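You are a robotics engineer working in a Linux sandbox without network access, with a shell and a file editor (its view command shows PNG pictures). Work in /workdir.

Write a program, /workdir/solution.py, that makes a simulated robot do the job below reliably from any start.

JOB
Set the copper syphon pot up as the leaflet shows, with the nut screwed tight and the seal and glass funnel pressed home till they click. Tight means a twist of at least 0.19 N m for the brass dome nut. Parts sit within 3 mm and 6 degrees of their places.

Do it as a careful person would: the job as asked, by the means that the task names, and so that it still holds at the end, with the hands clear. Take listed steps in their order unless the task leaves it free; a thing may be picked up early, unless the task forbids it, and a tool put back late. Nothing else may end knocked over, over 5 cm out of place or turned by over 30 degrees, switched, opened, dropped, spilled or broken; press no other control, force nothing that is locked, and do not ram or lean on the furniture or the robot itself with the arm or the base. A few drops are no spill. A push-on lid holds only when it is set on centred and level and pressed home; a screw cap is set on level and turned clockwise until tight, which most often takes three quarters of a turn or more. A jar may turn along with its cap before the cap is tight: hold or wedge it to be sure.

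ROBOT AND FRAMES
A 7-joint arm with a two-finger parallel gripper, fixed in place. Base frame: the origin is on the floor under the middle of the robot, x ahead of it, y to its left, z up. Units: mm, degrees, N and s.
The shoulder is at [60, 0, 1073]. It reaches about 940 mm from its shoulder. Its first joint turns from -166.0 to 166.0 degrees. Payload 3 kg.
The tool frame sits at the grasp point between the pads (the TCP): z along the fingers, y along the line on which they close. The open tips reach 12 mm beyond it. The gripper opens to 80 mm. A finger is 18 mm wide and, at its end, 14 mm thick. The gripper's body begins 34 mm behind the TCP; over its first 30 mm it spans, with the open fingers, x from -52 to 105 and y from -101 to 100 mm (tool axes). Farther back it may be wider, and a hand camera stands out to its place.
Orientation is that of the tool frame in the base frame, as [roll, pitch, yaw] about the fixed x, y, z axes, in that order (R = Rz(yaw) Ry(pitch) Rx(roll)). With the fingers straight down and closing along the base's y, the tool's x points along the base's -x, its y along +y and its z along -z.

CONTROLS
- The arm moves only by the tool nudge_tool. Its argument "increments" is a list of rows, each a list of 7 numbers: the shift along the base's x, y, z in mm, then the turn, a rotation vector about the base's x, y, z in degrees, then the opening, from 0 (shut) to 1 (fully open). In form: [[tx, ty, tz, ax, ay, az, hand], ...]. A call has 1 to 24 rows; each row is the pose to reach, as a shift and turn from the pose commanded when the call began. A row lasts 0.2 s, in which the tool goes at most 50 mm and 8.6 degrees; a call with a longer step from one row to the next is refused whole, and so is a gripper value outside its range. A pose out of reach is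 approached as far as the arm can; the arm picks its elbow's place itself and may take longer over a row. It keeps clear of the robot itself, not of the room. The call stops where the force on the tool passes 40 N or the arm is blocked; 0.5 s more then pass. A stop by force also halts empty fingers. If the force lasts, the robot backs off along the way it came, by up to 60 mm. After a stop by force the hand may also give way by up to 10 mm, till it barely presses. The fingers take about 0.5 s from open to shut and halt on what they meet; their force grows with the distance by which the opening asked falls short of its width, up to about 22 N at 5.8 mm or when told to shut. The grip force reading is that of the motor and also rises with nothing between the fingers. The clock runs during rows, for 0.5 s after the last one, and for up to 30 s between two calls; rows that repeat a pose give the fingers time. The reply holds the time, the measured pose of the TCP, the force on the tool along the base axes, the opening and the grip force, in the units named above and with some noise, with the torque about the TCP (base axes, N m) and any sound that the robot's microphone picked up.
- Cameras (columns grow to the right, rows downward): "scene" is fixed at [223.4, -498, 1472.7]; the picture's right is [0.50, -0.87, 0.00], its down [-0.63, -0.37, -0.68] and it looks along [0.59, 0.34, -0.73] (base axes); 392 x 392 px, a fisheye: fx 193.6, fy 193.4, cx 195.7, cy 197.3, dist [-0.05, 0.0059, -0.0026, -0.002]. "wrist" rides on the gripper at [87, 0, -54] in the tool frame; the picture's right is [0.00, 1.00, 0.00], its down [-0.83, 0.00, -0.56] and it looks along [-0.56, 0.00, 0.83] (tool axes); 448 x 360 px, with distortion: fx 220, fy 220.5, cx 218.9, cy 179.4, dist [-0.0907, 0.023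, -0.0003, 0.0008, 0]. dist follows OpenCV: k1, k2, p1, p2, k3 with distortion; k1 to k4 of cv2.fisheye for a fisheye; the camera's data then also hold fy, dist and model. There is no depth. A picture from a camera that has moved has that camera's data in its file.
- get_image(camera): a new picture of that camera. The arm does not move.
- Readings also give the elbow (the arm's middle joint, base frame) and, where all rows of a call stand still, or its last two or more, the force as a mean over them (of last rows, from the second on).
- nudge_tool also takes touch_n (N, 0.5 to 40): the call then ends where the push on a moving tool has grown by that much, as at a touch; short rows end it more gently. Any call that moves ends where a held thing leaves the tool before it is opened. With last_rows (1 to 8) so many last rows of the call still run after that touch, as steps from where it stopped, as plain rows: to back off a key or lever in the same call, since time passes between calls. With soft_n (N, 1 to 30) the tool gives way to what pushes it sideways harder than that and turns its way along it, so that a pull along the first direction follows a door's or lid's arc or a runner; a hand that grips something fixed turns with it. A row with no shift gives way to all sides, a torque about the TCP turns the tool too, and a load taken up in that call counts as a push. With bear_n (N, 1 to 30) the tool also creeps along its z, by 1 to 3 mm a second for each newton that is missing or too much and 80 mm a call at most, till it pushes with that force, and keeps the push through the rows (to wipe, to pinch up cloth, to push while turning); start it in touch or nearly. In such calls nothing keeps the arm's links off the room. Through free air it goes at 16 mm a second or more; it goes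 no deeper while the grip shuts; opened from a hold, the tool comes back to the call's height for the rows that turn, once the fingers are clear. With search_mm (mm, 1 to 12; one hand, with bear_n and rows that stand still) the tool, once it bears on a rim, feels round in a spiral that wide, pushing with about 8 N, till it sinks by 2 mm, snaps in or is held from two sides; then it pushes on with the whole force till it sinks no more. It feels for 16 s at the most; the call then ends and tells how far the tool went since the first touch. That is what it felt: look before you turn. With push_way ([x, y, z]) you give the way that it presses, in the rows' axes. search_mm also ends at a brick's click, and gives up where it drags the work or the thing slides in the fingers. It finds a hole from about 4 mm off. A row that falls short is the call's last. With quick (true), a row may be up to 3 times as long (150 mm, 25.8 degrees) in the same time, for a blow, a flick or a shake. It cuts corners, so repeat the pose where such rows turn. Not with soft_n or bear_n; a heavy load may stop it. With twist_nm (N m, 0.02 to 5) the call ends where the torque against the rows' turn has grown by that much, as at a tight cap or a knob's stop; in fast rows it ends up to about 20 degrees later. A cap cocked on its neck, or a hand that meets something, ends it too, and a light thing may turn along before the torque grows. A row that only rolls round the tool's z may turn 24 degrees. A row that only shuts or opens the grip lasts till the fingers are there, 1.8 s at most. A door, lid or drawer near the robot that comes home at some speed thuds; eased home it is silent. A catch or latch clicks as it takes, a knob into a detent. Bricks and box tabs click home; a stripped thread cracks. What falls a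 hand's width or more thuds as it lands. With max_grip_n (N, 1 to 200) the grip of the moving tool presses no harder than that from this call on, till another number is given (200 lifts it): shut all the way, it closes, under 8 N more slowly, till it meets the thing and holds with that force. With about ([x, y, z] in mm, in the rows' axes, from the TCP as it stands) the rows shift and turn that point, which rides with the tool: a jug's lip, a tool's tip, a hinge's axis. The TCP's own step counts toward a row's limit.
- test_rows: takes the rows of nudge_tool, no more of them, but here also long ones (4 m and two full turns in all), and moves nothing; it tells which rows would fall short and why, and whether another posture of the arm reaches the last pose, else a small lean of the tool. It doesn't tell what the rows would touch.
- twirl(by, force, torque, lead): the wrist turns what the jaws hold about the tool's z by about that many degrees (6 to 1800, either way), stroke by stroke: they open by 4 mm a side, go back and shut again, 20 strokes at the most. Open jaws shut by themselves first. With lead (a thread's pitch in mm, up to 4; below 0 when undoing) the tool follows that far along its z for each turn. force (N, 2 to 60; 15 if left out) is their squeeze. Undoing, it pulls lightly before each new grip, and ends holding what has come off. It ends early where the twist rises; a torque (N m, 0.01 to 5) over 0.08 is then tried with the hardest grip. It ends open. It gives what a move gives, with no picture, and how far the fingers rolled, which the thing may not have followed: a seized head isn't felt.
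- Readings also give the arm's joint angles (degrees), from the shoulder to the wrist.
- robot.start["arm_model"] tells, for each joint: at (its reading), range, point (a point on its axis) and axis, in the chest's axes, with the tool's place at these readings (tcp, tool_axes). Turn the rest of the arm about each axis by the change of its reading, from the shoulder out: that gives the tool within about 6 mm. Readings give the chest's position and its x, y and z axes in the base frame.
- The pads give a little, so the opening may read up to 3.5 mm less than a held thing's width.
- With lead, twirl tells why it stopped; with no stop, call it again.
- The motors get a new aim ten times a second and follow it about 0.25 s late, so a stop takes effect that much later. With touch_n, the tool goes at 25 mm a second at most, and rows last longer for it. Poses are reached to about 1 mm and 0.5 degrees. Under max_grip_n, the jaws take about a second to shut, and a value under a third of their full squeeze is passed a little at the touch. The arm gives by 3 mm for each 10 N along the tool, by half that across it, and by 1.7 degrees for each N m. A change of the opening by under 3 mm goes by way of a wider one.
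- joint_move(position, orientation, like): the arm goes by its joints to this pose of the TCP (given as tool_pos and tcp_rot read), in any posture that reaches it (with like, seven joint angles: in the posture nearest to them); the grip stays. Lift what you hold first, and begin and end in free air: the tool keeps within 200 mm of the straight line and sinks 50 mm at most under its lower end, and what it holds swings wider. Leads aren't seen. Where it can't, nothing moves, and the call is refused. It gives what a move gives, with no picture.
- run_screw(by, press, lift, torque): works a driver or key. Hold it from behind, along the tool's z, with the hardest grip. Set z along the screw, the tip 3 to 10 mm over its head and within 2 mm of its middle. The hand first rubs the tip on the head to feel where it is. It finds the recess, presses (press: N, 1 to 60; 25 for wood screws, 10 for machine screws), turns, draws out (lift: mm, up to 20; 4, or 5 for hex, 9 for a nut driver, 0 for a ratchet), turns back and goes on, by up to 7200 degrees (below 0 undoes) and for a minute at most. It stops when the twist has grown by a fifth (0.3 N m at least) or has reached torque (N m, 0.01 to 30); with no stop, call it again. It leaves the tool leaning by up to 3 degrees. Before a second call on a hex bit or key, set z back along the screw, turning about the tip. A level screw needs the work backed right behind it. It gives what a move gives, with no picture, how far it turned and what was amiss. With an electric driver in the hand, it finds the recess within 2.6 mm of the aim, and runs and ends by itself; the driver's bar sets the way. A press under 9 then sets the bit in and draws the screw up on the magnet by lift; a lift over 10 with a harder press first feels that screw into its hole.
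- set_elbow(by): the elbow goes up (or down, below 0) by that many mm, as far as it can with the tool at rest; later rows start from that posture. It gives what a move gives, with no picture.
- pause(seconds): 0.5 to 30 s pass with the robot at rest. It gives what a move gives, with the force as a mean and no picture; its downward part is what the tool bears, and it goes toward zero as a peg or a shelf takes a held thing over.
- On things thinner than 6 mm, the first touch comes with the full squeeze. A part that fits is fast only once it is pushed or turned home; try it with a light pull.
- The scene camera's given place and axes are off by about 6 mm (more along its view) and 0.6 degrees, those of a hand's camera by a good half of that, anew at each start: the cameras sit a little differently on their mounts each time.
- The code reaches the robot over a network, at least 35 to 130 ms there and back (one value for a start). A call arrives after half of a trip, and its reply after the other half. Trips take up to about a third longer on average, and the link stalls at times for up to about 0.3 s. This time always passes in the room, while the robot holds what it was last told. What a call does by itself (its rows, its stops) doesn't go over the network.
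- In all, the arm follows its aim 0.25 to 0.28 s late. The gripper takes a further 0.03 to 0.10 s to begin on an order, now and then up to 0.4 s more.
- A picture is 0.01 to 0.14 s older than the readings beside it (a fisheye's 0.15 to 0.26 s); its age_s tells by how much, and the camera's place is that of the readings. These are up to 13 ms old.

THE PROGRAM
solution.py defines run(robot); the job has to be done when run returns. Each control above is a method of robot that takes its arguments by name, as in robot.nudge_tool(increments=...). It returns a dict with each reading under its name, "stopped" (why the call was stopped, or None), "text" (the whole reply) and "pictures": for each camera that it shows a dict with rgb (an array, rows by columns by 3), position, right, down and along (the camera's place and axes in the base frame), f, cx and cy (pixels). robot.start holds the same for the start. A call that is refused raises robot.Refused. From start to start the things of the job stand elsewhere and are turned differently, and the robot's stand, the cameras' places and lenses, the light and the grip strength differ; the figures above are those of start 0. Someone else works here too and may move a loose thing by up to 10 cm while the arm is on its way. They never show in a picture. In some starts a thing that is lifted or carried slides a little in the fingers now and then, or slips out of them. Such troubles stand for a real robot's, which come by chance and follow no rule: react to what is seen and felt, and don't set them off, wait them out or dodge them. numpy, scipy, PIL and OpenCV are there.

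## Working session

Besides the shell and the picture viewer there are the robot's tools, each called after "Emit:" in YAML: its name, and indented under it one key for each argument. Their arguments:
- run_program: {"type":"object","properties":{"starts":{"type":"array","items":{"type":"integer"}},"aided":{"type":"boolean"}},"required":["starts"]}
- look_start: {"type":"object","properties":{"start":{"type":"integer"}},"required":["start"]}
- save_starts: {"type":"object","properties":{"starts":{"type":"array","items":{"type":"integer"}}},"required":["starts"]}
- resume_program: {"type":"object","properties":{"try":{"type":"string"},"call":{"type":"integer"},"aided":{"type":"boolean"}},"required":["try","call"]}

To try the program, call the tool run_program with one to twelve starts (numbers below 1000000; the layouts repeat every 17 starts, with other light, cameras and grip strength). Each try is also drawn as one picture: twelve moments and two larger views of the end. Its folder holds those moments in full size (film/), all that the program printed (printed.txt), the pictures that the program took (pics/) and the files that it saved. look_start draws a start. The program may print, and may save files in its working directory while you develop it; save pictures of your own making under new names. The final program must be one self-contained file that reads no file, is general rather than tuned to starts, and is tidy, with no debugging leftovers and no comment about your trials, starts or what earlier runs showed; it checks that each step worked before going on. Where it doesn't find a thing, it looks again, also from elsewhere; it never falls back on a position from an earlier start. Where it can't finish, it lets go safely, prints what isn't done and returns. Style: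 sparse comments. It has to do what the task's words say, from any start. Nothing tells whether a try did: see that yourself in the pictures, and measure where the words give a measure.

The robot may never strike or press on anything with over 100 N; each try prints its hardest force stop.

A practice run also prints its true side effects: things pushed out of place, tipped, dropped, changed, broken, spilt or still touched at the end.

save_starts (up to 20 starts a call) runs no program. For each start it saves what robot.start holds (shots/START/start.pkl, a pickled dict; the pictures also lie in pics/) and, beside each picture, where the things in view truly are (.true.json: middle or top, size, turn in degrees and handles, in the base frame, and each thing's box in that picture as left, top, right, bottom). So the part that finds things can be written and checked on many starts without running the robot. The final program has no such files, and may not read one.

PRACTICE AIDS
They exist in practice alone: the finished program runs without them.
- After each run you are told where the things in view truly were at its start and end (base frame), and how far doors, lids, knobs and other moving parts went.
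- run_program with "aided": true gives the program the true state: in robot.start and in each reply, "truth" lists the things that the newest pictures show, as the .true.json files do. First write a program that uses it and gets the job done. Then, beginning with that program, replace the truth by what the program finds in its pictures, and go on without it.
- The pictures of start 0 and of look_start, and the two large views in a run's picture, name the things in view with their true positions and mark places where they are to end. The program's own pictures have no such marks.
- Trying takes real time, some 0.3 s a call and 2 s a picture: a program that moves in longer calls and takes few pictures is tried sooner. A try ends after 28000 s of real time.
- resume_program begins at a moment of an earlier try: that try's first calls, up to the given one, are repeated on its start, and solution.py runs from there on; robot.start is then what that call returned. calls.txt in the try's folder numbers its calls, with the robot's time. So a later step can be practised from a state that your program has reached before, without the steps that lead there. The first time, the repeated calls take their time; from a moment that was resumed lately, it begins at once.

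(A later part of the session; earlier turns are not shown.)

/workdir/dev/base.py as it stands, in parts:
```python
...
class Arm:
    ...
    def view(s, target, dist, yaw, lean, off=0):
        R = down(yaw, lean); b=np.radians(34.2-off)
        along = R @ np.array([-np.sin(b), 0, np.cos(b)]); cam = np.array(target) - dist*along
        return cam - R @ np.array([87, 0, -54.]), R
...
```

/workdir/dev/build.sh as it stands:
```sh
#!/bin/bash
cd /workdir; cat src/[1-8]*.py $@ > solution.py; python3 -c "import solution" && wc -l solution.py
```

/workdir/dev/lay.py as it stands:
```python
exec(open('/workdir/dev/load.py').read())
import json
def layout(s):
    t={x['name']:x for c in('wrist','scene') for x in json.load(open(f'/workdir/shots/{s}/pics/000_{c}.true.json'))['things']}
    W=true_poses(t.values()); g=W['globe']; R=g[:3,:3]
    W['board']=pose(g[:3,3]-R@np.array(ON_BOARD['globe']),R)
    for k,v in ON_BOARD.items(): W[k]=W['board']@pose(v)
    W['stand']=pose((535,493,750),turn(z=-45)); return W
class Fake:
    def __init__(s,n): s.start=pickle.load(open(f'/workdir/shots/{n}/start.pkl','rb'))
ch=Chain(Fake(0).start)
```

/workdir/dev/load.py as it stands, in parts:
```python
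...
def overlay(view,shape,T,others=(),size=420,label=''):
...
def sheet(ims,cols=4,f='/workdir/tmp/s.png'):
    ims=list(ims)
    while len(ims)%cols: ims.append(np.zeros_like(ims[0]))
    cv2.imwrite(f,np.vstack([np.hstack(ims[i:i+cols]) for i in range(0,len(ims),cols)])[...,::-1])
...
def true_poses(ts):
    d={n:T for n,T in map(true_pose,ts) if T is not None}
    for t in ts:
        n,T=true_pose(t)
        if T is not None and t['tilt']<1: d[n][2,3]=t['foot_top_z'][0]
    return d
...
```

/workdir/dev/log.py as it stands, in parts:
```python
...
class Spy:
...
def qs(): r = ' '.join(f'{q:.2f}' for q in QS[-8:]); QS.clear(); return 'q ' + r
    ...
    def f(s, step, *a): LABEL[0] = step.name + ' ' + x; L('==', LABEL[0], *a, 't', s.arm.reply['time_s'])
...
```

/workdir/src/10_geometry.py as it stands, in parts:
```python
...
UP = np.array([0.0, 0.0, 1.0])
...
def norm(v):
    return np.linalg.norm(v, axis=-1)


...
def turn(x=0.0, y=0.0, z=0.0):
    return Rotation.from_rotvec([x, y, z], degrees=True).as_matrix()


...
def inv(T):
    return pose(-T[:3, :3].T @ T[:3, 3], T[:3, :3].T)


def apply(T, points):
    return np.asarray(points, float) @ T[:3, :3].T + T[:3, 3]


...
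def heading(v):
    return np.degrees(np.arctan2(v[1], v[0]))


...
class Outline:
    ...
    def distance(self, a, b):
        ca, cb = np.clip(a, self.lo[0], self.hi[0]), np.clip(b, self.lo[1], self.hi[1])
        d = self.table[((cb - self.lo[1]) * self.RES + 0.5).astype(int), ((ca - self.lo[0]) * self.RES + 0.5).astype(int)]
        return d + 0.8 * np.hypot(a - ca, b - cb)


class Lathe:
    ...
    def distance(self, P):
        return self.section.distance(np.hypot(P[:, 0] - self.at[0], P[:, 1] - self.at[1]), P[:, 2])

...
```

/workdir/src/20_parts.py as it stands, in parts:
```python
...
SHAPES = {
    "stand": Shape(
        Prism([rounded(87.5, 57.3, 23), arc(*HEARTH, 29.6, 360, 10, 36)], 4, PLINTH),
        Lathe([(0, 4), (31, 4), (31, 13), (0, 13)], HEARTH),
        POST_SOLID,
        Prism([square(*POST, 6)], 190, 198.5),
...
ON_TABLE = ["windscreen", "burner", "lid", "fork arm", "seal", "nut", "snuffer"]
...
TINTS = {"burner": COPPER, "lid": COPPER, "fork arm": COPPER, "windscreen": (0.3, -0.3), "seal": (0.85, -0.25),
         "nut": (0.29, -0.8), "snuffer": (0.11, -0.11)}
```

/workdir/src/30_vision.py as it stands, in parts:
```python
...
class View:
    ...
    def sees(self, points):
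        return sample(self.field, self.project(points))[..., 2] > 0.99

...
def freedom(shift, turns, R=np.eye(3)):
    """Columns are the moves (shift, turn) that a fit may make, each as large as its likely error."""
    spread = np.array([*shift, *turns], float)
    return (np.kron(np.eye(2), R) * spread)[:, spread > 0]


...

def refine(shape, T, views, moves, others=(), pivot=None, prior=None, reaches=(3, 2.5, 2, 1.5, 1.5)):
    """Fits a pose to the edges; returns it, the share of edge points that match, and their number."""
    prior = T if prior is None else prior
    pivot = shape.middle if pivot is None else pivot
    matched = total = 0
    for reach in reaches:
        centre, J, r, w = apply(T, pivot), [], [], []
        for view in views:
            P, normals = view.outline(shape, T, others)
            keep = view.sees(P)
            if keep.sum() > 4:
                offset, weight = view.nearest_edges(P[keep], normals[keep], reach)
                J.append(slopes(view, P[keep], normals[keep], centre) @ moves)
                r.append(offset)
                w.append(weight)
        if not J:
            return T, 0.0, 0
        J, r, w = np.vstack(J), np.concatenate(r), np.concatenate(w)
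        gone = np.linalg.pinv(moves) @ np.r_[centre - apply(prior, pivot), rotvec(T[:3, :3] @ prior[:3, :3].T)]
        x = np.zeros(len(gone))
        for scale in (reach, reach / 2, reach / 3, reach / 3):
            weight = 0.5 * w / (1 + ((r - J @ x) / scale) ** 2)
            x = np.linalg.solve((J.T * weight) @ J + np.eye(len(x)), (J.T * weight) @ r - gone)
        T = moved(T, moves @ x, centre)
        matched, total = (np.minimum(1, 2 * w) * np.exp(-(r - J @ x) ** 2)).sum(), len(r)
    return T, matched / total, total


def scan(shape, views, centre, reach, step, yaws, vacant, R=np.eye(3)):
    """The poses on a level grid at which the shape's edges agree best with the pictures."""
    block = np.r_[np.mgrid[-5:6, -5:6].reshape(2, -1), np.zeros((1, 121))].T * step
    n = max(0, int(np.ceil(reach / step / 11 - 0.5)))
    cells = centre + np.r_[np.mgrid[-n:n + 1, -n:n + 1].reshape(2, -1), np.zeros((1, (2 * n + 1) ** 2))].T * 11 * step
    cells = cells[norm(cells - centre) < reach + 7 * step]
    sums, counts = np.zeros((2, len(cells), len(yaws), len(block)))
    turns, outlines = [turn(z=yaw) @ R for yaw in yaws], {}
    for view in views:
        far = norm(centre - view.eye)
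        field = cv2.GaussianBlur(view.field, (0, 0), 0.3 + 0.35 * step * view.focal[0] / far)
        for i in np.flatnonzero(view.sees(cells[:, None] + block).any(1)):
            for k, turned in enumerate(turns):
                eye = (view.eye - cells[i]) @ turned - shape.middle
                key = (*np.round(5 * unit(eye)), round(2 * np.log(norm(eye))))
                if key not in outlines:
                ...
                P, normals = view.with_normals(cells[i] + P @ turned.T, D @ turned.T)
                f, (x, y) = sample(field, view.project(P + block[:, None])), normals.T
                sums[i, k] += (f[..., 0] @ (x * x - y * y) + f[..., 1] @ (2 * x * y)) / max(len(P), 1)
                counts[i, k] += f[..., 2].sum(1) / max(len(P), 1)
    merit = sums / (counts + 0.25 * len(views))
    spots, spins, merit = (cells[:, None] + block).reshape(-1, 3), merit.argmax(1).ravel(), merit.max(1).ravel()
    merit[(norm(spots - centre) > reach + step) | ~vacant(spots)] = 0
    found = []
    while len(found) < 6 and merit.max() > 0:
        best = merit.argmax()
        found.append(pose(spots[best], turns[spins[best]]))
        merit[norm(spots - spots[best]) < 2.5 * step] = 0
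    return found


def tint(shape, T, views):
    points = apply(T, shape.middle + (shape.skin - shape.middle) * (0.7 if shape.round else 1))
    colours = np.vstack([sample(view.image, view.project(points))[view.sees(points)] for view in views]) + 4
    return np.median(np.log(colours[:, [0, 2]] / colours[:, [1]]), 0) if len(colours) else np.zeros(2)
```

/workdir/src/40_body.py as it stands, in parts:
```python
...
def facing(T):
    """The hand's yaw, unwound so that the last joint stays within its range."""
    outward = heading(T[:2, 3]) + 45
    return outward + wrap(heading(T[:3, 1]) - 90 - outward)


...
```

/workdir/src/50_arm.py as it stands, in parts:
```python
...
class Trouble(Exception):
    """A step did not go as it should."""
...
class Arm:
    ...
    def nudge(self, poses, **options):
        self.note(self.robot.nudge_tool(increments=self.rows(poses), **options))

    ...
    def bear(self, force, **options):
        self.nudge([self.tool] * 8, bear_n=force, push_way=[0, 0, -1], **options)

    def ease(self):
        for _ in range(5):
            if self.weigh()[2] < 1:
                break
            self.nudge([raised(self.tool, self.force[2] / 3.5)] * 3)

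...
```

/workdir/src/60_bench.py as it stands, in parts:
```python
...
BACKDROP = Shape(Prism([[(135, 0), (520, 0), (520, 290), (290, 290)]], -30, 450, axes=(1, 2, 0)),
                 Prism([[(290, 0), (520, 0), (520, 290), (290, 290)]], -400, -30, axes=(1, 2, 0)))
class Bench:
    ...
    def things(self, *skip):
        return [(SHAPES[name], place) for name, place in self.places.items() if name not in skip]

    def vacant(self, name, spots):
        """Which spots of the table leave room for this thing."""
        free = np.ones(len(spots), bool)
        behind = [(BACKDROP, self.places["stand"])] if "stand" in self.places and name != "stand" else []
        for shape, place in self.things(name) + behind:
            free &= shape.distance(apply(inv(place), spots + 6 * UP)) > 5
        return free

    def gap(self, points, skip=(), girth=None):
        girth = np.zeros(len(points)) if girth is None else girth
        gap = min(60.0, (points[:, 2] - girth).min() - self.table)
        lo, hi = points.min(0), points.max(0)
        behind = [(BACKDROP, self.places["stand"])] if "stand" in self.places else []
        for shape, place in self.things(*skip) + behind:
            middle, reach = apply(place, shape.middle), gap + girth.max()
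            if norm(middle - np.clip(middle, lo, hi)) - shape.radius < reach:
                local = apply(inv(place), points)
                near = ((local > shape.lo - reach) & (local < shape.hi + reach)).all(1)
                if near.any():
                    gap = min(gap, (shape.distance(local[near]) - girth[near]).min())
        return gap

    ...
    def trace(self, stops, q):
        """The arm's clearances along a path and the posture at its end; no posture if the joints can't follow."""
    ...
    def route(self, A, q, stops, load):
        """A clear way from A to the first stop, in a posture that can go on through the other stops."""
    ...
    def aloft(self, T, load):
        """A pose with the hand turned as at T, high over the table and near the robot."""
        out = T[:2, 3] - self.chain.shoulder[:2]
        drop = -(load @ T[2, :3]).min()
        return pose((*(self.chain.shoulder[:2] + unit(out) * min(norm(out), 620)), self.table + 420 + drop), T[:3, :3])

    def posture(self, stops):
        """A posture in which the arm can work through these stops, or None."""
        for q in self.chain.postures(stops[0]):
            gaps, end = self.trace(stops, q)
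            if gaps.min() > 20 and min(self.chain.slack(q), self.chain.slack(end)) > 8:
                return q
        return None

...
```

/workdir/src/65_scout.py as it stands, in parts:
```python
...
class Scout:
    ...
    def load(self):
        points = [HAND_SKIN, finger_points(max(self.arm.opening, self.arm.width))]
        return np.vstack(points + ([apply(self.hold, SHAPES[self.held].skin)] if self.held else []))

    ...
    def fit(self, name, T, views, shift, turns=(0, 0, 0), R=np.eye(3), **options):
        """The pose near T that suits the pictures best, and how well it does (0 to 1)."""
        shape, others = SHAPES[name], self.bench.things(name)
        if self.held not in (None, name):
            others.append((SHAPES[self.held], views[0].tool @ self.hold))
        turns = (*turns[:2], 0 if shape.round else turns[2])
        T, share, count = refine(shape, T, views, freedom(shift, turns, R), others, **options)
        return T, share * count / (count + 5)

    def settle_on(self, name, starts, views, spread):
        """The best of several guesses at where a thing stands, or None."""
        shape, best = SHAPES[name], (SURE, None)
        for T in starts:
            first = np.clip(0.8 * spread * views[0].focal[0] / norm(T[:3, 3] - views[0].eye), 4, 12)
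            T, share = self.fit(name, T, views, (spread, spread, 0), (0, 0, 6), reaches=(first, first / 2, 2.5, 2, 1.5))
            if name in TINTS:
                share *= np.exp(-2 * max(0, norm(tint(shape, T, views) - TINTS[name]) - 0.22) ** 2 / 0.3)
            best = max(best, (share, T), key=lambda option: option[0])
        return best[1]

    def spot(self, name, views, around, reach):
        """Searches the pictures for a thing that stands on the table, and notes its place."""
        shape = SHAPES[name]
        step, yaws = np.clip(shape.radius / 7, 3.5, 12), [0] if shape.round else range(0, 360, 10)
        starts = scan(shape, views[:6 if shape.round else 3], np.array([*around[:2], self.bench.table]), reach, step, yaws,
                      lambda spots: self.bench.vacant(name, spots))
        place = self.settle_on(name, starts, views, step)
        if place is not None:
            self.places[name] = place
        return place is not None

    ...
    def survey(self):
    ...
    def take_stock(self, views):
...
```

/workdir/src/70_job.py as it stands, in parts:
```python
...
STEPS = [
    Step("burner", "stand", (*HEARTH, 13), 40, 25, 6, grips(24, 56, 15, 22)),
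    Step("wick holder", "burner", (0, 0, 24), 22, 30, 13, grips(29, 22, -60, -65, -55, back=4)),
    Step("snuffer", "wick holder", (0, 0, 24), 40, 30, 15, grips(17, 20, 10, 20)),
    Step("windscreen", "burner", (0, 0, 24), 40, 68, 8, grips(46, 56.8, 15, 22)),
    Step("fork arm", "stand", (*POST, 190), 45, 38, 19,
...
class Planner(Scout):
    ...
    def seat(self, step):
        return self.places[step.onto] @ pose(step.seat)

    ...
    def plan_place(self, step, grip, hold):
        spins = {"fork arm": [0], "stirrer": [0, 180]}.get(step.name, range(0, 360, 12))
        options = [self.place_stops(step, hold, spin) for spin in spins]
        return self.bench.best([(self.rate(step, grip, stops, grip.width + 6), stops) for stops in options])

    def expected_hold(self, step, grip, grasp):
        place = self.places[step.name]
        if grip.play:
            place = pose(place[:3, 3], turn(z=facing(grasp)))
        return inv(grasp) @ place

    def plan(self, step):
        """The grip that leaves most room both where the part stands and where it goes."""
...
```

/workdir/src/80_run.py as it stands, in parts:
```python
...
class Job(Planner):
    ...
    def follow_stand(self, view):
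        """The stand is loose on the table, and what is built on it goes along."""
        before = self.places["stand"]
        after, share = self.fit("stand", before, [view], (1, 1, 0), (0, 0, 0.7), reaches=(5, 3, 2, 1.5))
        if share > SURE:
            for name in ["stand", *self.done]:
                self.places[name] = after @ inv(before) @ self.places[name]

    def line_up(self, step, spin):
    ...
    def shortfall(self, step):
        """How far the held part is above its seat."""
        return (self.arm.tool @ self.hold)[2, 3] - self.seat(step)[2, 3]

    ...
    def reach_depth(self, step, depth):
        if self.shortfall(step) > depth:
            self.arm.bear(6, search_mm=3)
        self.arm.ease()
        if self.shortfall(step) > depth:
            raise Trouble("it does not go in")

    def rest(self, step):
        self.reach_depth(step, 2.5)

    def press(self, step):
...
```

```bash
cd /workdir && grep -v "shot" runs/022_start0/log.txt | cut -c1-200 | sed 's/nudge_tool//; s/, / /g' | tail -n +16
```

```text
[20] == burner pick t 35.70
[25] see burner err [-0.0 -0.4 0.7] tilt 0.0/0 q 0.71
[40] picked 55.20 lean 15 yaw -31.73 q 0.61
[40] == burner place t 99.30
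[42] hold err [0.0 0.2 -0.1] tilt 0.4/0 [6.3 -0.1 22.8] q 0.62 0.64 0.19 0.25
[46] hold err [-0.6 0.3 0.2] tilt 0.2/0 [6.2 -0.1 22.8] q 0.64 0.64 0.28 0.23
[46] stand [535.5 492.5] err [0.5 -0.5 3.2] tilt 0.0/0 yaw -44.8/-45.0 q 0.64
[57] hold err [-0.9 -0.1 0.9] tilt 0.1/0 [6.2 -0.2 22.8] q 0.66 0.66 0.30 0.21
[57] stand [535.3 492.7] err [0.3 -0.3 3.2] tilt 0.0/0 yaw -44.9/-45.0 q 0.61
[58]     {'touch_n': 3} [548.4 480.9 787.0] F [-0.6 0.5 1.0] w 55.20 stopped in row 9: the force on the tool changed by as much as was aske  
[58] depth -0.18 off [0.5 0.7]
[59] depth after -0.18
[59] release -0.18
[63] stand [535.7 493.1] err [0.7 0.1 3.2] tilt 0.0/0 yaw -45.0/-45.0 q 0.67
[63] placed err [0.1 -0.2 0.5] tilt 0.0/0 off seat [0.6 0.4 -0.1] q 0.69
[63] == wick holder pick t 132.70
[67] see wick holder err [-0.5 -0.8 0.8] tilt 0.0/0 q 0.69
[82] picked 20.50 lean -60 yaw 234.53 q 0.81
[82] == wick holder place t 164.80
[84] hold err [-0.8 0.1 -0.5] tilt 0.4/0 [-24.2 -0.1 19.3] q 0.79 0.81 0.81 0.79
[86]    joint_move  [378.4 547.4 1230.7] F [0.8 0.9 0.9] w 20.50   
[87]    joint_move  [426.1 522.7 1241.6] F [-0.5 0.1 -0.5] w 20.50   
[88]    joint_move  [465.0 490.8 1238.1] F [0.7 0.6 -0.4] w 20.50   
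[89]    joint_move  [490.9 458.4 1222.6] F [0.1 0.1 -0.6] w 20.50   
[90]    joint_move  [503.3 433.6 1201.4] F [0.4 -0.4 0.3] w 20.50   
[93] hold err [0.0 -0.7 0.0] tilt 2.9/3 [-23.5 -0.0 20.4] q 0.68 0.84 0.83 0.81
[93] stand [535.2 492.6] err [0.2 -0.4 3.2] tilt 0.0/0 yaw -44.9/-45.0 q 0.71
[93] onto err [0.2 -0.8 0.5] tilt 0.0/0 q 0.66
[101] hold err [-0.7 0.1 -0.6] tilt 0.3/0 [-23.5 0.0 20.4] q 0.83 0.83 0.83 0.80
[101] stand [535.2 492.7] err [0.2 -0.3 3.2] tilt 0.0/0 yaw -45.0/-45.0 q 0.72
[101] onto err [-0.1 -0.6 0.5] tilt 0.0/0 q 0.71
[106]     {'touch_n': 3} [547.0 476.3 818.1] F [-0.8 0.0 1.0] w 20.50 stopped in row 12: the force on the tool changed by as much as was ask  
[106] depth -0.22 off [0.4 -0.5]
[107] depth after -0.22
[107] release -0.22
[111] stand [535.1 492.5] err [0.1 -0.5 3.2] tilt 0.0/0 yaw -45.0/-45.0 q 0.79
[111] placed err [0.0 -0.2 0.7] tilt 0.0/0 off seat [0.2 -0.4 -0.0] q 0.74
[111] == snuffer pick t 210.70
[113]    joint_move  [488.4 441.0 1204.0] F [-0.9 -0.1 -0.1] w 38.00   
[114]    joint_move  [475.1 409.7 1193.1] F [0.0 0.5 0.7] w 38.00   
[115]    joint_move  [483.1 332.0 1184.3] F [-0.2 -0.2 -0.2] w 38.00   
[118] see snuffer err [0.2 0.3 1.1] tilt 0.0/0 q 0.82
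[133] picked 19.20 lean 10 yaw 32.07 q 0.73
[133] == snuffer place t 245.40
[135] hold err [-0.0 -0.4 0.7] tilt 0.0/0 [3.8 0.0 17.4] q 0.71 0.75 0.17 0.12
[138] hold err [-0.4 0.4 0.4] tilt 1.9/1 [3.4 0.0 18.3] q 0.54 0.69 0.68 0.12
[138] stand [535.2 492.6] err [0.2 -0.4 3.2] tilt 0.0/0 yaw -45.0/-45.0 q 0.69
[138] onto err [0.3 0.4 0.7] tilt 0.0/0 q 0.73
[146] hold err [0.1 0.3 0.8] tilt 0.1/1 [3.3 0.0 18.3] q 0.73 0.74 0.10 0.20
[146] stand [535.4 492.8] err [0.4 -0.2 3.2] tilt 0.0/0 yaw -44.7/-45.0 q 0.66
[146] onto err [0.3 0.6 0.7] tilt 0.0/0 q 0.73
[147]     {'touch_n': 3} [549.7 482.4 830.1] F [-0.1 -0.3 0.9] w 19.10 stopped in row 13: the force on the tool changed by as much as was ask  
[147] depth 0.11 off [0.3 1.2]
[148] depth after 0.11
[148] release 0.11
[152] stand [535.6 492.8] err [0.6 -0.2 3.2] tilt 0.0/0 yaw -44.6/-45.0 q 0.69
[152] placed err [0.6 0.3 0.9] tilt 0.0/0 off seat [0.1 0.6 -0.0] q 0.67
[152] == windscreen pick t 269.80
[155] see windscreen err [0.0 -0.1 0.6] tilt 0.0/0 q 0.74
[170] picked 56.10 lean 15 yaw 22.97 q 0.71
[170] == windscreen place t 293.30
[172] hold err [0.4 0.3 1.0] tilt 0.2/0 [11.4 0.0 44.6] q 0.70 0.71 0.65 0.20
[175] hold err [-0.1 -0.4 0.8] tilt 0.2/0 [11.5 0.1 44.5] q 0.64 0.64 0.58 0.20
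[175] stand [535.6 492.5] err [0.6 -0.5 3.2] tilt 0.0/0 yaw -44.6/-45.0 q 0.70
[175] onto err [0.0 0.3 0.5] tilt 0.0/0 q 0.67
[183] hold err [-0.1 0.0 1.0] tilt 0.2/0 [11.5 0.0 44.5] q 0.66 0.58 0.57 0.27
[183] stand [535.3 492.4] err [0.3 -0.6 3.2] tilt 0.0/0 yaw -44.7/-45.0 q 0.64
[183] onto err [0.2 0.7 0.5] tilt 0.0/0 q 0.80
[189]     {'touch_n': 3} [549.7 480.3 833.4] F [-0.5 -0.1 0.8] w 56.10 stopped in row 10: the force on the tool changed by as much as was ask  
[189] depth -0.01 off [0.2 0.0]
[190] depth after -0.01
[190] release -0.01
[194] stand [535.3 492.3] err [0.3 -0.7 3.2] tilt 0.0/0 yaw -45.0/-45.0 q 0.67
[194] placed err [0.6 -0.1 0.2] tilt 0.0/0 off seat [0.6 0.4 -0.3] q 0.68
[194] == fork arm pick t 325.10
[197] see fork arm err [-0.7 0.2 1.0] tilt 0.0/0 yaw -32.3/-32.0 q 0.79
[212] picked 67.50 lean 0 yaw 57.90 q 0.75
[212] == fork arm place t 349.30
[214] hold err [1.0 0.0 -0.1] tilt 0.3/0 yaw -32.8/-33.0 [-1.0 19.9 13.0] q 0.72 0.72 0.72 0.34
[217] hold err [0.0 0.4 0.0] tilt 0.4/0 yaw -44.9/-45.0 [-1.0 20.0 13.1] q 0.72 0.72 0.72 0.36
[217] stand [535.3 493.0] err [0.3 0.0 3.2] tilt 0.0/0 yaw -44.8/-45.0 q 0.67
[224] hold err [0.6 0.3 0.5] tilt 0.2/0 yaw -44.9/-45.0 [-1.0 20.0 13.0] q 0.72 0.72 0.72 0.37
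[224] stand [535.6 493.1] err [0.6 0.1 3.2] tilt 0.0/0 yaw -44.9/-45.0 q 0.69
[230]     {'touch_n': 3} [507.6 519.1 956.1] F [0.7 0.7 -0.7] w 67.60 stopped in row 14: the force on the tool changed by as much as was ask  
[230] depth 2.37 off [-0.5 -0.3]
[231] == fork arm REGROUP it does not go in t 374.70
[232] == fork arm place t 376.20
[234] hold err [0.5 0.3 0.3] tilt 0.1/0 yaw -45.0/-45.0 [-0.9 20.0 13.1] q 0.72 0.72 0.72 0.37
[237] hold err [0.5 0.3 0.4] tilt 0.1/0 yaw -45.0/-45.0 [-0.9 20.0 13.1] q 0.72 0.72 0.72 0.37
[237] stand [535.4 493.0] err [0.4 -0.0 3.2] tilt 0.0/0 yaw -44.9/-45.0 q 0.67
[250] hold err [0.1 -0.2 0.4] tilt 0.1/0 yaw -45.0/-45.0 [-0.9 20.0 13.1] q 0.71 0.72 0.72 0.37
[250] stand [535.6 493.3] err [0.6 0.3 3.2] tilt 0.0/0 yaw -44.9/-45.0 q 0.68
[256]     {'touch_n': 3} [508.2 520.0 960.3] F [-1.0 -1.5 0.5] w 67.60 stopped in row 12: the force on the tool changed by as much as was ask  
[256] depth 6.62 off [-0.1 0.3]
[257]     {'bear_n': 6 'search_mm': 3} [507.8 519.5 953.4] F [0.07 -1.94 2.64] w 67.60 stopped in row 8: it sank and bears again or is held from two sides;   
[258] depth after -0.17
[258] release -0.17
[262] stand [535.8 493.1] err [0.8 0.1 3.2] tilt 0.0/0 yaw -44.9/-45.0 q 0.66
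[262] placed err [0.6 -0.5 9.0] tilt 0.0/16 yaw -44.9/-45.0 off seat [-0.7 0.1 -0.0] q 
[262] == nut pick t 410.70
[265] see nut err [-0.7 0.0 0.6] tilt 0.0/0 q 0.72
[278] picked 25.00 lean 0 yaw 10.10 q 0.70
[278] == nut place t 435.50
[280] hold err [-0.2 0.2 0.9] tilt 0.5/1 [-0.3 -0.0 15.1] q 0.86 0.87 0.87 0.12
[284] hold err [0.2 -0.2 0.4] tilt 0.1/0 [-0.3 -0.1 15.2] q 0.85 0.86 0.86 0.16
[284] stand [535.7 493.2] err [0.7 0.2 3.2] tilt 0.0/0 yaw -44.8/-45.0 q 0.66
[292] hold err [-0.2 0.2 1.1] tilt 0.1/0 [-0.3 -0.1 15.2] q 0.64 0.71 0.69 0.12
[292] stand [535.7 493.1] err [0.7 0.1 3.2] tilt 0.0/0 yaw -45.0/-45.0 q 0.62
[296]     {'touch_n': 3} [494.2 534.1 972.6] F [0.0 0.1 0.7] w 25.00 stopped in row 7: the force on the tool changed by as much as was aske  
[296] depth 7.84 off [-0.2 0.2]
[297] depth after 7.84
[298]     {'bear_n': 5} [494.2 534.2 972.5] F [-2.63 -2.79 4.49] w 25.00   
[299]     {'bear_n': 6} [494.3 534.5 972.1] F [-1.7 -2.2 4.9] w 25.00   
[307]    twirl {'by': 1700 'force': 20 'torque': 0.26 'lead': 1.25} [494.1 534.5 967.7] F [-0.26 -0.01 -0.2] w 38.90   1060.00
[308]    twirl {'by': 1700 'force': 20 'torque': 0.26 'lead': 1.25} [494.1 534.4 964.8] F [-0.05 -0.18 -0.05] w 38.90 the twist at the wrist rose to the torque asked for  1019.00
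[308] release 0.04
[312] stand [535.1 493.7] err [0.1 0.7 3.2] tilt 0.0/0 yaw -45.0/-45.0 q 0.67
[312] placed err [-0.0 0.4 0.5] tilt 0.0/0 off seat [-0.1 -0.2 -0.0] q 0.69 0.71 err [-0.7 0.2 1.0] tilt 0.0/0 yaw -46.3/-47.0
[312] == globe pick t 621.10
[315] see globe err [0.9 -0.9 0.6] tilt 0.0/0 q 0.66
[330] picked 54.30 lean 15 yaw 112.15 q 0.50
[330] == globe place t 646.90
[332] hold err [0.5 -0.9 0.6] tilt 0.4/1 [30.4 1.3 112.8] q 0.60 0.64 0.56 0.21
[336] hold err [-0.5 -0.8 0.2] tilt 0.4/1 [30.3 1.5 112.9] q 0.60 0.61 0.34 0.32
[336] stand [535.4 493.2] err [0.4 0.2 3.2] tilt 0.0/0 yaw -44.4/-45.0 q 0.61
[336] onto err [-0.7 -0.4 1.0] tilt 0.0/0 yaw -46.1/-47.0 q 0.74
[347] hold err [-0.4 -0.3 0.7] tilt 0.2/0 [30.3 1.6 112.8] q 0.63 0.63 0.35 0.30
[347] stand [535.1 493.3] err [0.1 0.3 3.2] tilt 0.0/0 yaw -44.7/-45.0 q 0.63
[347] onto err [-0.5 -0.1 1.0] tilt 0.0/0 yaw -46.6/-47.0 q 0.77
[349]     {'touch_n': 3} [546.4 479.6 968.9] F [-3.3 -1.6 -0.9] w 54.30 stopped in row 7: the force on the tool changed by as much as was aske  
[349] depth 2.47 off [0.7 0.1]
[350] depth after 2.47
[350] release 2.47
[354] stand [535.6 493.7] err [0.6 0.7 3.2] tilt 0.0/0 yaw -44.5/-45.0 q 0.59
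[354] placed err [-0.5 -0.1 0.5] tilt 0.0/0 off seat [0.1 0.2 -0.1] q 0.68
[354] == seal pick t 685.10
[357] see seal err [-0.6 -0.5 0.6] tilt 0.0/0 q 0.75
[367] picked 39.90 lean 0 yaw 39.70 q 0.65
[367] == seal place t 704.20
[369] hold err [-0.5 -0.9 0.2] tilt 0.2/0 [-0.3 0.0 23.9] q 0.63 0.69 0.69 0.19
[372] hold err [-0.3 -0.4 0.3] tilt 0.4/1 [-0.3 0.0 23.9] q 0.61 0.67 0.67 0.25
[372] stand [535.2 493.2] err [0.2 0.2 3.2] tilt 0.0/0 yaw -44.7/-45.0 q 0.63
[372] onto err [-0.5 -0.1 0.5] tilt 0.0/0 q 0.64
[384] hold err [-0.6 -0.2 1.3] tilt 0.3/0 [-0.3 0.0 23.9] q 0.63 0.69 0.69 0.30
[384] stand [535.2 493.2] err [0.2 0.2 3.2] tilt 0.0/0 yaw -44.7/-45.0 q 0.65
[384] onto err [-0.6 -0.2 0.5] tilt 0.0/0 q 0.66
[385]     {'touch_n': 3} [545.6 479.2 974.7] F [-0.4 -0.1 -0.8] w 39.90 stopped in row 11: the force on the tool changed by as much as was ask snap 
[386] release 0.35
[390] stand [535.1 492.8] err [0.1 -0.2 3.2] tilt 0.0/0 yaw -44.9/-45.0 q 0.67
[390] placed err [-0.7 -0.7 0.5] tilt 0.0/0 off seat [0.0 -0.1 -0.0] q 0.70
[390] == funnel pick t 733.60
[393] see funnel err [-0.2 -1.0 0.7] tilt 0.0/0 q 0.45
[406] picked 71.50 lean 30 yaw 59.40 q 0.29
[406] == funnel place t 769.10
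[408] hold err [-0.1 0.1 0.5] tilt 0.3/0 [99.4 0.8 173.2] q 0.42 0.42 0.47 0.28
[411] hold err [-0.2 -0.4 -0.1] tilt 0.2/0 [99.7 0.9 173.1] q 0.40 0.39 0.41 0.27
[411] stand [535.1 492.8] err [0.1 -0.2 3.2] tilt 0.0/0 yaw -44.9/-45.0 q 0.00
[411] onto err [-0.1 -0.5 0.5] tilt 0.0/0 q 0.59
[420] hold err [0.3 -0.3 0.0] tilt 0.3/0 [99.8 1.0 173.0] q 0.39 0.39 0.38 0.28
[420] stand [535.1 492.8] err [0.1 -0.2 3.2] tilt 0.0/0 yaw -44.9/-45.0 q 0.00
[420] onto err [0.0 -0.4 0.5] tilt 0.0/0 q 0.56
[428]     {'touch_n': 3} [546.6 479.6 1072.3] F [0.2 -0.4 -1.0] w 71.50 stopped in row 7: the force on the tool changed by as much as was aske snap 
[429] release 0.24
[433] stand [535.2 493.3] err [0.2 0.3 3.2] tilt 0.0/0 yaw -44.9/-45.0 q 0.61
[433] placed err [-0.1 -0.6 0.4] tilt 0.0/0 off seat [-1.3 -0.7 -0.2] q 0.40
[433] == filter pick t 810.40
[436] see filter err [0.1 -0.9 0.1] tilt 0.0/0 q 0.76
[449] picked 12.80 lean 12 yaw 62.70 q 0.68
[449] == filter place t 834.50
[451] hold err [0.2 -0.3 0.3] tilt 0.5/1 [20.5 0.6 96.8] q 0.69 0.71 0.72 0.56
[455] hold err [-0.7 -0.6 0.4] tilt 0.7/1 [20.3 -0.0 99.4] q 0.60 0.73 0.72 0.62
[455] stand [535.2 492.6] err [0.2 -0.4 3.3] tilt 0.0/0 yaw -45.0/-45.0 q 0.57
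[455] onto err [-0.1 -0.8 0.6] tilt 0.0/0 q 0.44
[468] hold err [-0.5 -0.4 0.5] tilt 0.1/0 [20.2 -0.1 99.5] q 0.65 0.66 0.66 0.48
[468] stand [535.1 493.3] err [0.1 0.3 3.4] tilt 0.0/0 yaw -44.9/-45.0 q 0.61
[468] onto err [-1.0 -1.1 1.0] tilt 0.0/0 q 0.51
[474]     {'touch_n': 3} [545.0 478.8 1079.5] F [0.6 -0.3 0.0] w 12.60 stopped in row 11: the force on the tool changed by as much as was ask  
[474] depth 0.17 off [-0.4 -0.3]
[475] depth after 0.37
[475] release 0.37
[479] stand [534.5 493.3] err [-0.5 0.3 4.0] tilt 0.0/0 yaw -45.2/-45.0 q 0.56
[479] placed err [-0.5 -0.7 0.6] tilt 0.0/0 off seat [1.4 0.1 -1.0] q 0.68
[479] == lid pick t 876.10
[482] see lid err [-0.6 -0.1 0.2] tilt 0.0/0 q 0.78
[494] picked 16.00 lean 12 yaw 28.34 q 0.72
[494] == lid place t 899.50
[496] hold err [-0.6 0.2 -0.7] tilt 0.6/1 [5.4 -0.0 28.1] q 0.75 0.77 0.78 0.14
[500] hold err [-0.4 -0.2 -0.0] tilt 0.0/0 [5.4 -0.1 28.2] q 0.69 0.71 0.70 0.15
[500] stand [533.0 493.6] err [-2.0 0.6 5.7] tilt 0.0/0 yaw -46.1/-45.0 q 0.47
[500] onto err [-4.3 0.6 5.7] tilt 0.0/0 q 0.28
[508] hold err [-0.3 -0.1 -0.9] tilt 0.1/0 [5.3 -0.0 28.2] q 0.72 0.72 0.72 0.20
[508] stand [533.0 493.6] err [-2.0 0.6 5.7] tilt 0.0/0 yaw -46.1/-45.0 q 0.31
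[508] onto err [-4.3 0.6 5.7] tilt 0.0/0 q 0.27
[509]     {'touch_n': 3} [540.4 480.2 1111.0] F [0.5 0.4 0.0] w 15.90 stopped in row 10: the force on the tool changed by as much as was ask  
[509] depth -0.53 off [-0.7 0.1]
[510] depth after -0.53
[510] release -0.53
[514] stand [533.0 493.6] err [-2.0 0.6 5.7] tilt 0.0/0 yaw -46.1/-45.0 q 0.30
[514] == lid REGROUP it does not sit in its place t 927.90
[515] SEEK lid
[521] see lid NONE q 0.28 0.00
[521] see lid NONE q 0.23 0.14 0.09 0.25 0.19 0.30
[525] see lid NONE q 0.00
[525] see lid NONE q 0.07 0.17 0.04 0.16 0.16 0.24
[529] see lid NONE q 0.17
[529] see lid NONE q 0.14 0.15 0.05 0.19 0.05 0.09
[529] real 705.07 cpu 133.77
```

```bash
cd /workdir && python3 - <<'E'
p='src/30_vision.py'; s=open(p).read()
s=s.replace('''    """Fits a pose to the edges; returns it, the share of edge points that match, and their number."""
    prior = T if prior is None else prior
    pivot = shape.middle if pivot is None else pivot
    matched = total = 0
    for reach in reaches:
        centre, J, r, w = apply(T, pivot), [], [], []
''','''    """Fits a pose to the edges; returns it with the share of the edges that match."""
    prior, pivot = T, shape.middle if pivot is None else pivot
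    for reach in reaches:
        centre, J, r, w, unseen = apply(T, pivot), [], [], [], 0
''')
s=s.replace("pivot=None, prior=None, reaches","pivot=None, reaches")
s=s.replace('''            keep = view.sees(P)
            if keep.sum() > 4:''','''            keep = view.sees(P)
            unseen += (~keep).sum() / len(views)
            if keep.sum() > 4:''')
s=s.replace("return T, 0.0, 0\n","return T, 0.0\n")
s=s.replace('''        matched, total = (np.minimum(1, 2 * w) * np.exp(-(r - J @ x) ** 2)).sum(), len(r)
    return T, matched / total, total''','''    return T, (np.minimum(1, 2 * w) * np.exp(-(r - J @ x) ** 2)).sum() / (len(r) + 0.2 * unseen + 5)''')
s=s.replace("yaws, vacant, R=np.eye(3)):","yaws, vacant, count):").replace("[turn(z=yaw) @ R for yaw in yaws]","[turn(z=yaw) for yaw in yaws]").replace("len(found) < 6","len(found) < count")
open(p,'w').write(s)
p='src/65_scout.py'; s=open(p).read()
s=s.replace('''        T, share, count = refine(shape, T, views, freedom(shift, turns, R), others, **options)
        return T, share * count / (count + 5)''','''        return refine(shape, T, views, freedom(shift, turns, R), others, **options)''')
s=s.replace('''        step, yaws = np.clip(shape.radius / 7, 3.5, 12), [0] if shape.round else range(0, 360, 10)
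        starts = scan(shape, views[:6 if shape.round else 3], np.array([*around[:2], self.bench.table]), reach, step, yaws,
                      lambda spots: self.bench.vacant(name, spots))
''','''        step, vacant = np.clip(shape.radius / 7, 3.5, 10), lambda spots: self.bench.vacant(name, spots)
        centre = np.array([*around[:2], self.bench.table])
        if shape.round:
            starts = scan(shape, views, centre, reach, step, [0], vacant, 6)
        else:
            starts = [fine for T in scan(shape, views[:3], centre, reach, step, range(0, 360, 9), vacant, 8)
                      for fine in scan(shape, views, T[:3, 3], 2 * step, step / 2.5, heading(T[:3, 0]) + np.arange(-9, 10, 3), vacant, 1)]
            step /= 2.5
''')
open(p,'w').write(s)
p='src/80_run.py'; s=open(p).read()
s=s.replace('''            for name in ["stand", *self.done]:
                self.places[name] = after @ inv(before) @ self.places[name]
''','''            self.places["stand"] = after
            for name in self.done:
                self.places[name] = after @ inv(before) @ self.places[name]
''')
open(p,'w').write(s)
E
cat > dev/t_stock.py <<'E'
exec(open('/workdir/dev/lay.py').read())
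bad=[]
for s in map(int,sys.argv[1:]):
    t=time.time(); V,tr=survey(s); W=true_poses(tr.values()); V6=[V[i] for i in (0,2,3,6,8,9)]
    j=Job(Fake(s)); qs=[]; f=j.fit
    def g(*a,**k):
        r=f(*a,**k); qs.append((a[0],round(r[1],2),norm((r[0]-W[a[0]])[:2,3])<4)); return r
    j.fit=g
    j.spot('stand',V6[:1],turn(z=45)@[700,0,0],330)
    j.places["stand"] = j.fit("stand", j.places["stand"], V6, (8, 8, 10), (0, 0, 6), reaches=(6, 4, 3, 2, 1.5, 1.5))[0]; j.bench.table=j.places['stand'][2,3]
    j.take_stock(V6)
    f2=lambda n,ok:max([q for k,q,o in qs if k==n and o==ok]+[0])*100
    print(s,f'{time.time()-t:.0f}s',' '.join(f"{n[:4]}:{f2(n,1):.0f}/{f2(n,0):.0f}"+('' if n in j.places and norm((j.places[n]-W[n])[:2,3])<3 else '!!') for n in ['stand','board']+ON_TABLE),flush=True)
    for n in j.places:
        if norm((j.places[n]-W[n])[:2,3])>3: print(n,j.places[n][:3,3],tint(SHAPES[n],j.places[n],V6)); bad+=[overlay(v,SHAPES[n],j.places[n],size=200,label=f'{s} {n}') for v in V6]
if bad: sheet(bad,6,f'/workdir/tmp/bad{sys.argv[1]}.png')
E
(python3 dev/t_stock.py 6 9 0 > tmp/a.txt 2>&1 &  python3 dev/t_stock.py 12 15 16 > tmp/b.txt 2>&1; wait); cat tmp/a.txt tmp/b.txt; ls tmp/bad*; grep -v shot runs/022_start1/log.txt | grep -E -A14 "filter place" | cut -c1-170 | tail -16
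```

```text
6 56s stan:69/33 boar:71/33 wind:70/30 burn:56/36 lid:64/39 fork:61/40 seal:69/42 nut:58/42 snuf:48/49
9 57s stan:69/45 boar:65/33 wind:70/29 burn:62/30 lid:72/30 fork:65/39 seal:71/27 nut:57/29 snuf:49/27
0 62s stan:65/32 boar:69/22 wind:70/25 burn:62/30 lid:66/43 fork:60/37 seal:68/34 nut:49/46 snuf:59/47
12 57s stan:69/37 boar:71/22 wind:62/30 burn:54/27 lid:66/34 fork:62/29 seal:71/36 nut:54/64!! snuf:49/54
nut [680.17 267.08 750.08] [ 0.38 -0.48]
15 48s stan:75/37 boar:69/31 wind:73/26 burn:66/29 lid:74/35 fork:70/42 seal:74/28 nut:59/53 snuf:45/34
16 56s stan:68/31 boar:67/35 wind:64/25 burn:61/27 lid:70/31 fork:67/19 seal:74/25 nut:49/56!! snuf:40/52
nut [293.94 596.94 750.43] [ 0.48 -0.55]
tmp/bad12.png
[402] == filter place t 826.00
[404] hold err [0.2, 0.2, 0.1] tilt 0.6/1 [21.2, 0.2, 97.2] q 0.77 0.78 0.78 0.66
[408] hold err [0.2, 0.6, -0.5] tilt 0.1/0 [21.0, 0.1, 97.2] q 0.71 0.72 0.71 0.53
[408] stand [533.9, 494.6] err [-0.1, -0.4, 3.0] tilt 0.0/0 yaw -45.3/-45.0 q 0.65
[408] onto err [-0.3, -0.4, 0.8] tilt 0.0/0 q 0.54
[417] hold err [-0.3, 0.0, 0.6] tilt 0.1/0 [20.9, 0.1, 97.2] q 0.70 0.71 0.71 0.51
[417] stand [534.1, 495.0] err [0.1, 0.0, 3.3] tilt 0.0/0 yaw -45.5/-45.0 q 0.69
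[417] onto err [0.9, 1.1, 1.5] tilt 0.0/0 q 0.36
[422] hold err [-0.1, -0.1, 0.7] tilt 0.3/0 [20.9, 0.0, 97.1] q 0.69 0.69 0.69 0.49
[422] stand [534.6, 494.9] err [0.6, -0.1, 4.3] tilt 0.0/0 yaw -45.6/-45.0 q 0.59
[422] onto err [1.8, 0.4, 3.6] tilt 0.0/0 q 0.25
[429] hold err [0.0, 0.5, 0.6] tilt 0.2/0 [20.9, 0.0, 97.2] q 0.67 0.68 0.68 0.49
[429] stand [537.1, 495.6] err [3.1, 0.6, 7.3] tilt 0.0/0 yaw -46.5/-45.0 q 0.38
[429] onto err [5.6, -0.9, 10.0] tilt 0.0/0 q 0.15
[431] depth -3.56 off [-1.0, 0.8]
```

```bash
cd /workdir && python3 - <<'E'
p='src/60_bench.py'; s=open(p).read()
a=s.index("        free = np.ones(len(spots), bool)"); b=s.index("    def gap(self")
s=s[:a]+'''        free = np.ones(len(spots), bool)
        if "stand" in self.places and name != "stand":
            free = BACKDROP.distance(apply(inv(self.places["stand"]), spots + 5 * UP)) > 0
        for shape, place in self.things(name):
            local = apply(inv(place), spots)[:, :2]
            if place[2, 3] < self.table + 10:
                free &= norm(local) > shape.hi[0] + 5 if shape.round else norm(local - np.clip(local, shape.lo[:2], shape.hi[:2])) > 3
        return free

'''+s[b:]
open(p,'w').write(s)
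p='src/65_scout.py'; s=open(p).read()
s=s.replace('''            if name in TINTS:
                share *= np.exp(-2 * max(0, norm(tint(shape, T, views) - TINTS[name]) - 0.22) ** 2 / 0.3)''','''            if name in TINTS and len(starts) > 1:
                share *= np.exp(-(max(0, norm(tint(shape, T, views) - TINTS[name]) - 0.18) / 0.2) ** 2)''')
open(p,'w').write(s)
p='src/80_run.py'; s=open(p).read()
s=s.replace('''        if self.shortfall(step) > depth:
            self.arm.bear(6, search_mm=3)
        self.arm.ease()
        if self.shortfall(step) > depth:
            raise Trouble("it does not go in")

    def rest(self, step):
        self.reach_depth(step, 2.5)
''','''        if self.shortfall(step) > depth - 1:
            self.arm.bear(4)
        if self.shortfall(step) > depth:
            self.arm.bear(6, search_mm=3)
        if self.shortfall(step) > depth:
            raise Trouble("it does not go in")
        self.arm.ease()

    def rest(self, step):
        self.reach_depth(step, 2)
''')
open(p,'w').write(s)
E
cat > dev/t_stir.py <<'E'
exec(open('/workdir/dev/lay.py').read())
for s in map(int,sys.argv[1:]):
    j=Job(Fake(s)); j.places.update(layout(s)); W=j.places
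    for st in STEPS[:-1]: W[st.name]=j.seat(st)
    st=STEPS[-1]; m,g,stops=j.plan(st); print(s,'pick',m,g.lean,facing(stops[1]))
    q=j.bench.posture(stops); q=j.bench.trace(stops,q)[1]; j.arm.tool=stops[-1]; j.arm.joints=q; j.arm.width=4;j.arm.opening=0
    j.hold=j.expected_hold(st,g,stops[1]); j.held=st.name; del W[st.name]
    m,stops=j.plan_place(st,g,j.hold); print(' place',m,facing(stops[1]),[T[:3,3].round() for T in stops]); load=j.load()
    print(' gaps',[round(j.bench.gap(apply(T,load)),1) for T in stops])
    way=j.bench.route(j.arm.tool,q,stops,load); print(' direct',way is not None)
    if way is None:
        q=j.bench.posture(stops); high=j.bench.aloft(stops[0],load); q2=j.bench.trace([stops[0],high],q)[1]; print(' q',q.round(),q2.round(),high[:3,3])
        way=j.bench.route(high,q2,stops,load); print(' after swing',None if way is None else [T[:3,3].round() for T in way])
E
python3 dev/t_stir.py 0 1 2 3
```

```text
0 pick 13.12683874783832 50 15.000000000000014
 place 15.561364250183354 135.0 [array([655., 424., 960.]), array([613., 466., 960.]), array([613., 466., 900.]), array([643., 436., 935.])]
 gaps [np.float64(45.4), np.float64(15.9), np.float64(0.0), np.float64(26.0)]
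 direct True
1 pick 13.842065678862953 50 3.0
 place 15.561364250183454 135.0 [array([655., 424., 960.]), array([613., 466., 960.]), array([613., 466., 900.]), array([643., 436., 935.])]
 gaps [np.float64(45.4), np.float64(15.9), np.float64(-0.0), np.float64(26.0)]
 direct True
2 pick 14.221709897009234 50 -2.999999999999986
 place 15.561364250183354 135.0 [array([655., 424., 960.]), array([613., 466., 960.]), array([613., 466., 900.]), array([643., 436., 935.])]
 gaps [np.float64(45.4), np.float64(15.9), np.float64(0.0), np.float64(26.0)]
 direct True
3 pick 12.934277362204417 50 8.000000000000014
 place 15.561364250183422 135.0 [array([655., 424., 960.]), array([613., 466., 960.]), array([613., 466., 900.]), array([643., 436., 935.])]
 gaps [np.float64(45.4), np.float64(15.9), np.float64(0.0), np.float64(26.0)]
 direct True
```

```bash
cd /workdir && dev/build.sh dev/log.py && cat > dev/sum.py <<'E'
"""notable lines of the logs of a run"""
import sys,glob,re,numpy as np
for f in sorted(sum((glob.glob(f'/workdir/runs/{r}*/log.txt') for r in sys.argv[1:]),[]),key=lambda f:(f[14:17],int(f.split('start')[1].split('/')[0]))):
    out=[]; cur=''; last=None; shot=''
    for l in open(f):
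        l=l.rstrip().replace('nudge_tool','').replace(', ',' ')
        if ' shot ' in l: shot=l.split()[-1]; continue
        if ' == ' in l: cur=l.split('== ')[1].split(' t ')[0]
        note=any(k in l for k in ('REGROUP','SEEK','NONE','Traceback','Error','left the tool','search_mm','pop','crack','thud','passed','blocked'))
        m=re.search(r'err \[([^]]*)\]',l)
        if m and np.hypot(*map(float,m[1].split()[:2]))>1.8: note=True
        if ' hold ' in l:
            h=np.array(list(map(float,re.findall(r'\[([^]]*)\]',l)[-1].split())))
            if last is not None and last[0]==cur and np.linalg.norm(h-last[1])>4: note=True; l+=f' SLID {np.linalg.norm(h-last[1]):.1f}'
            last=cur,h
        if ' placed ' in l and 'fork' not in cur:
            m=re.search(r'off seat \[([^]]*)\]',l); q=re.search(r' q ([\d. ]+)',l)
            if np.linalg.norm(list(map(float,m[1].split())))>2.2 or float(q[1].split()[-1])<.36: note=True
        if ' placed ' in l and 'nut' in cur: fork=re.findall(r'yaw (\S+)',l)
        if note: out.append(f'  {cur[:14]} s{shot} '+re.sub(' +',' ',l)[:175])
    print(f.split('/')[3],l.split('] ')[-1],'fork',globals().pop('fork',''),'|',open(f.replace('log.txt','printed.txt')).read().strip().split('\n')[-1][:60]); 
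    if out: print('\n'.join(out[:int(__import__("os").environ.get("N",14))]))
E
```

```text
1354 solution.py
```

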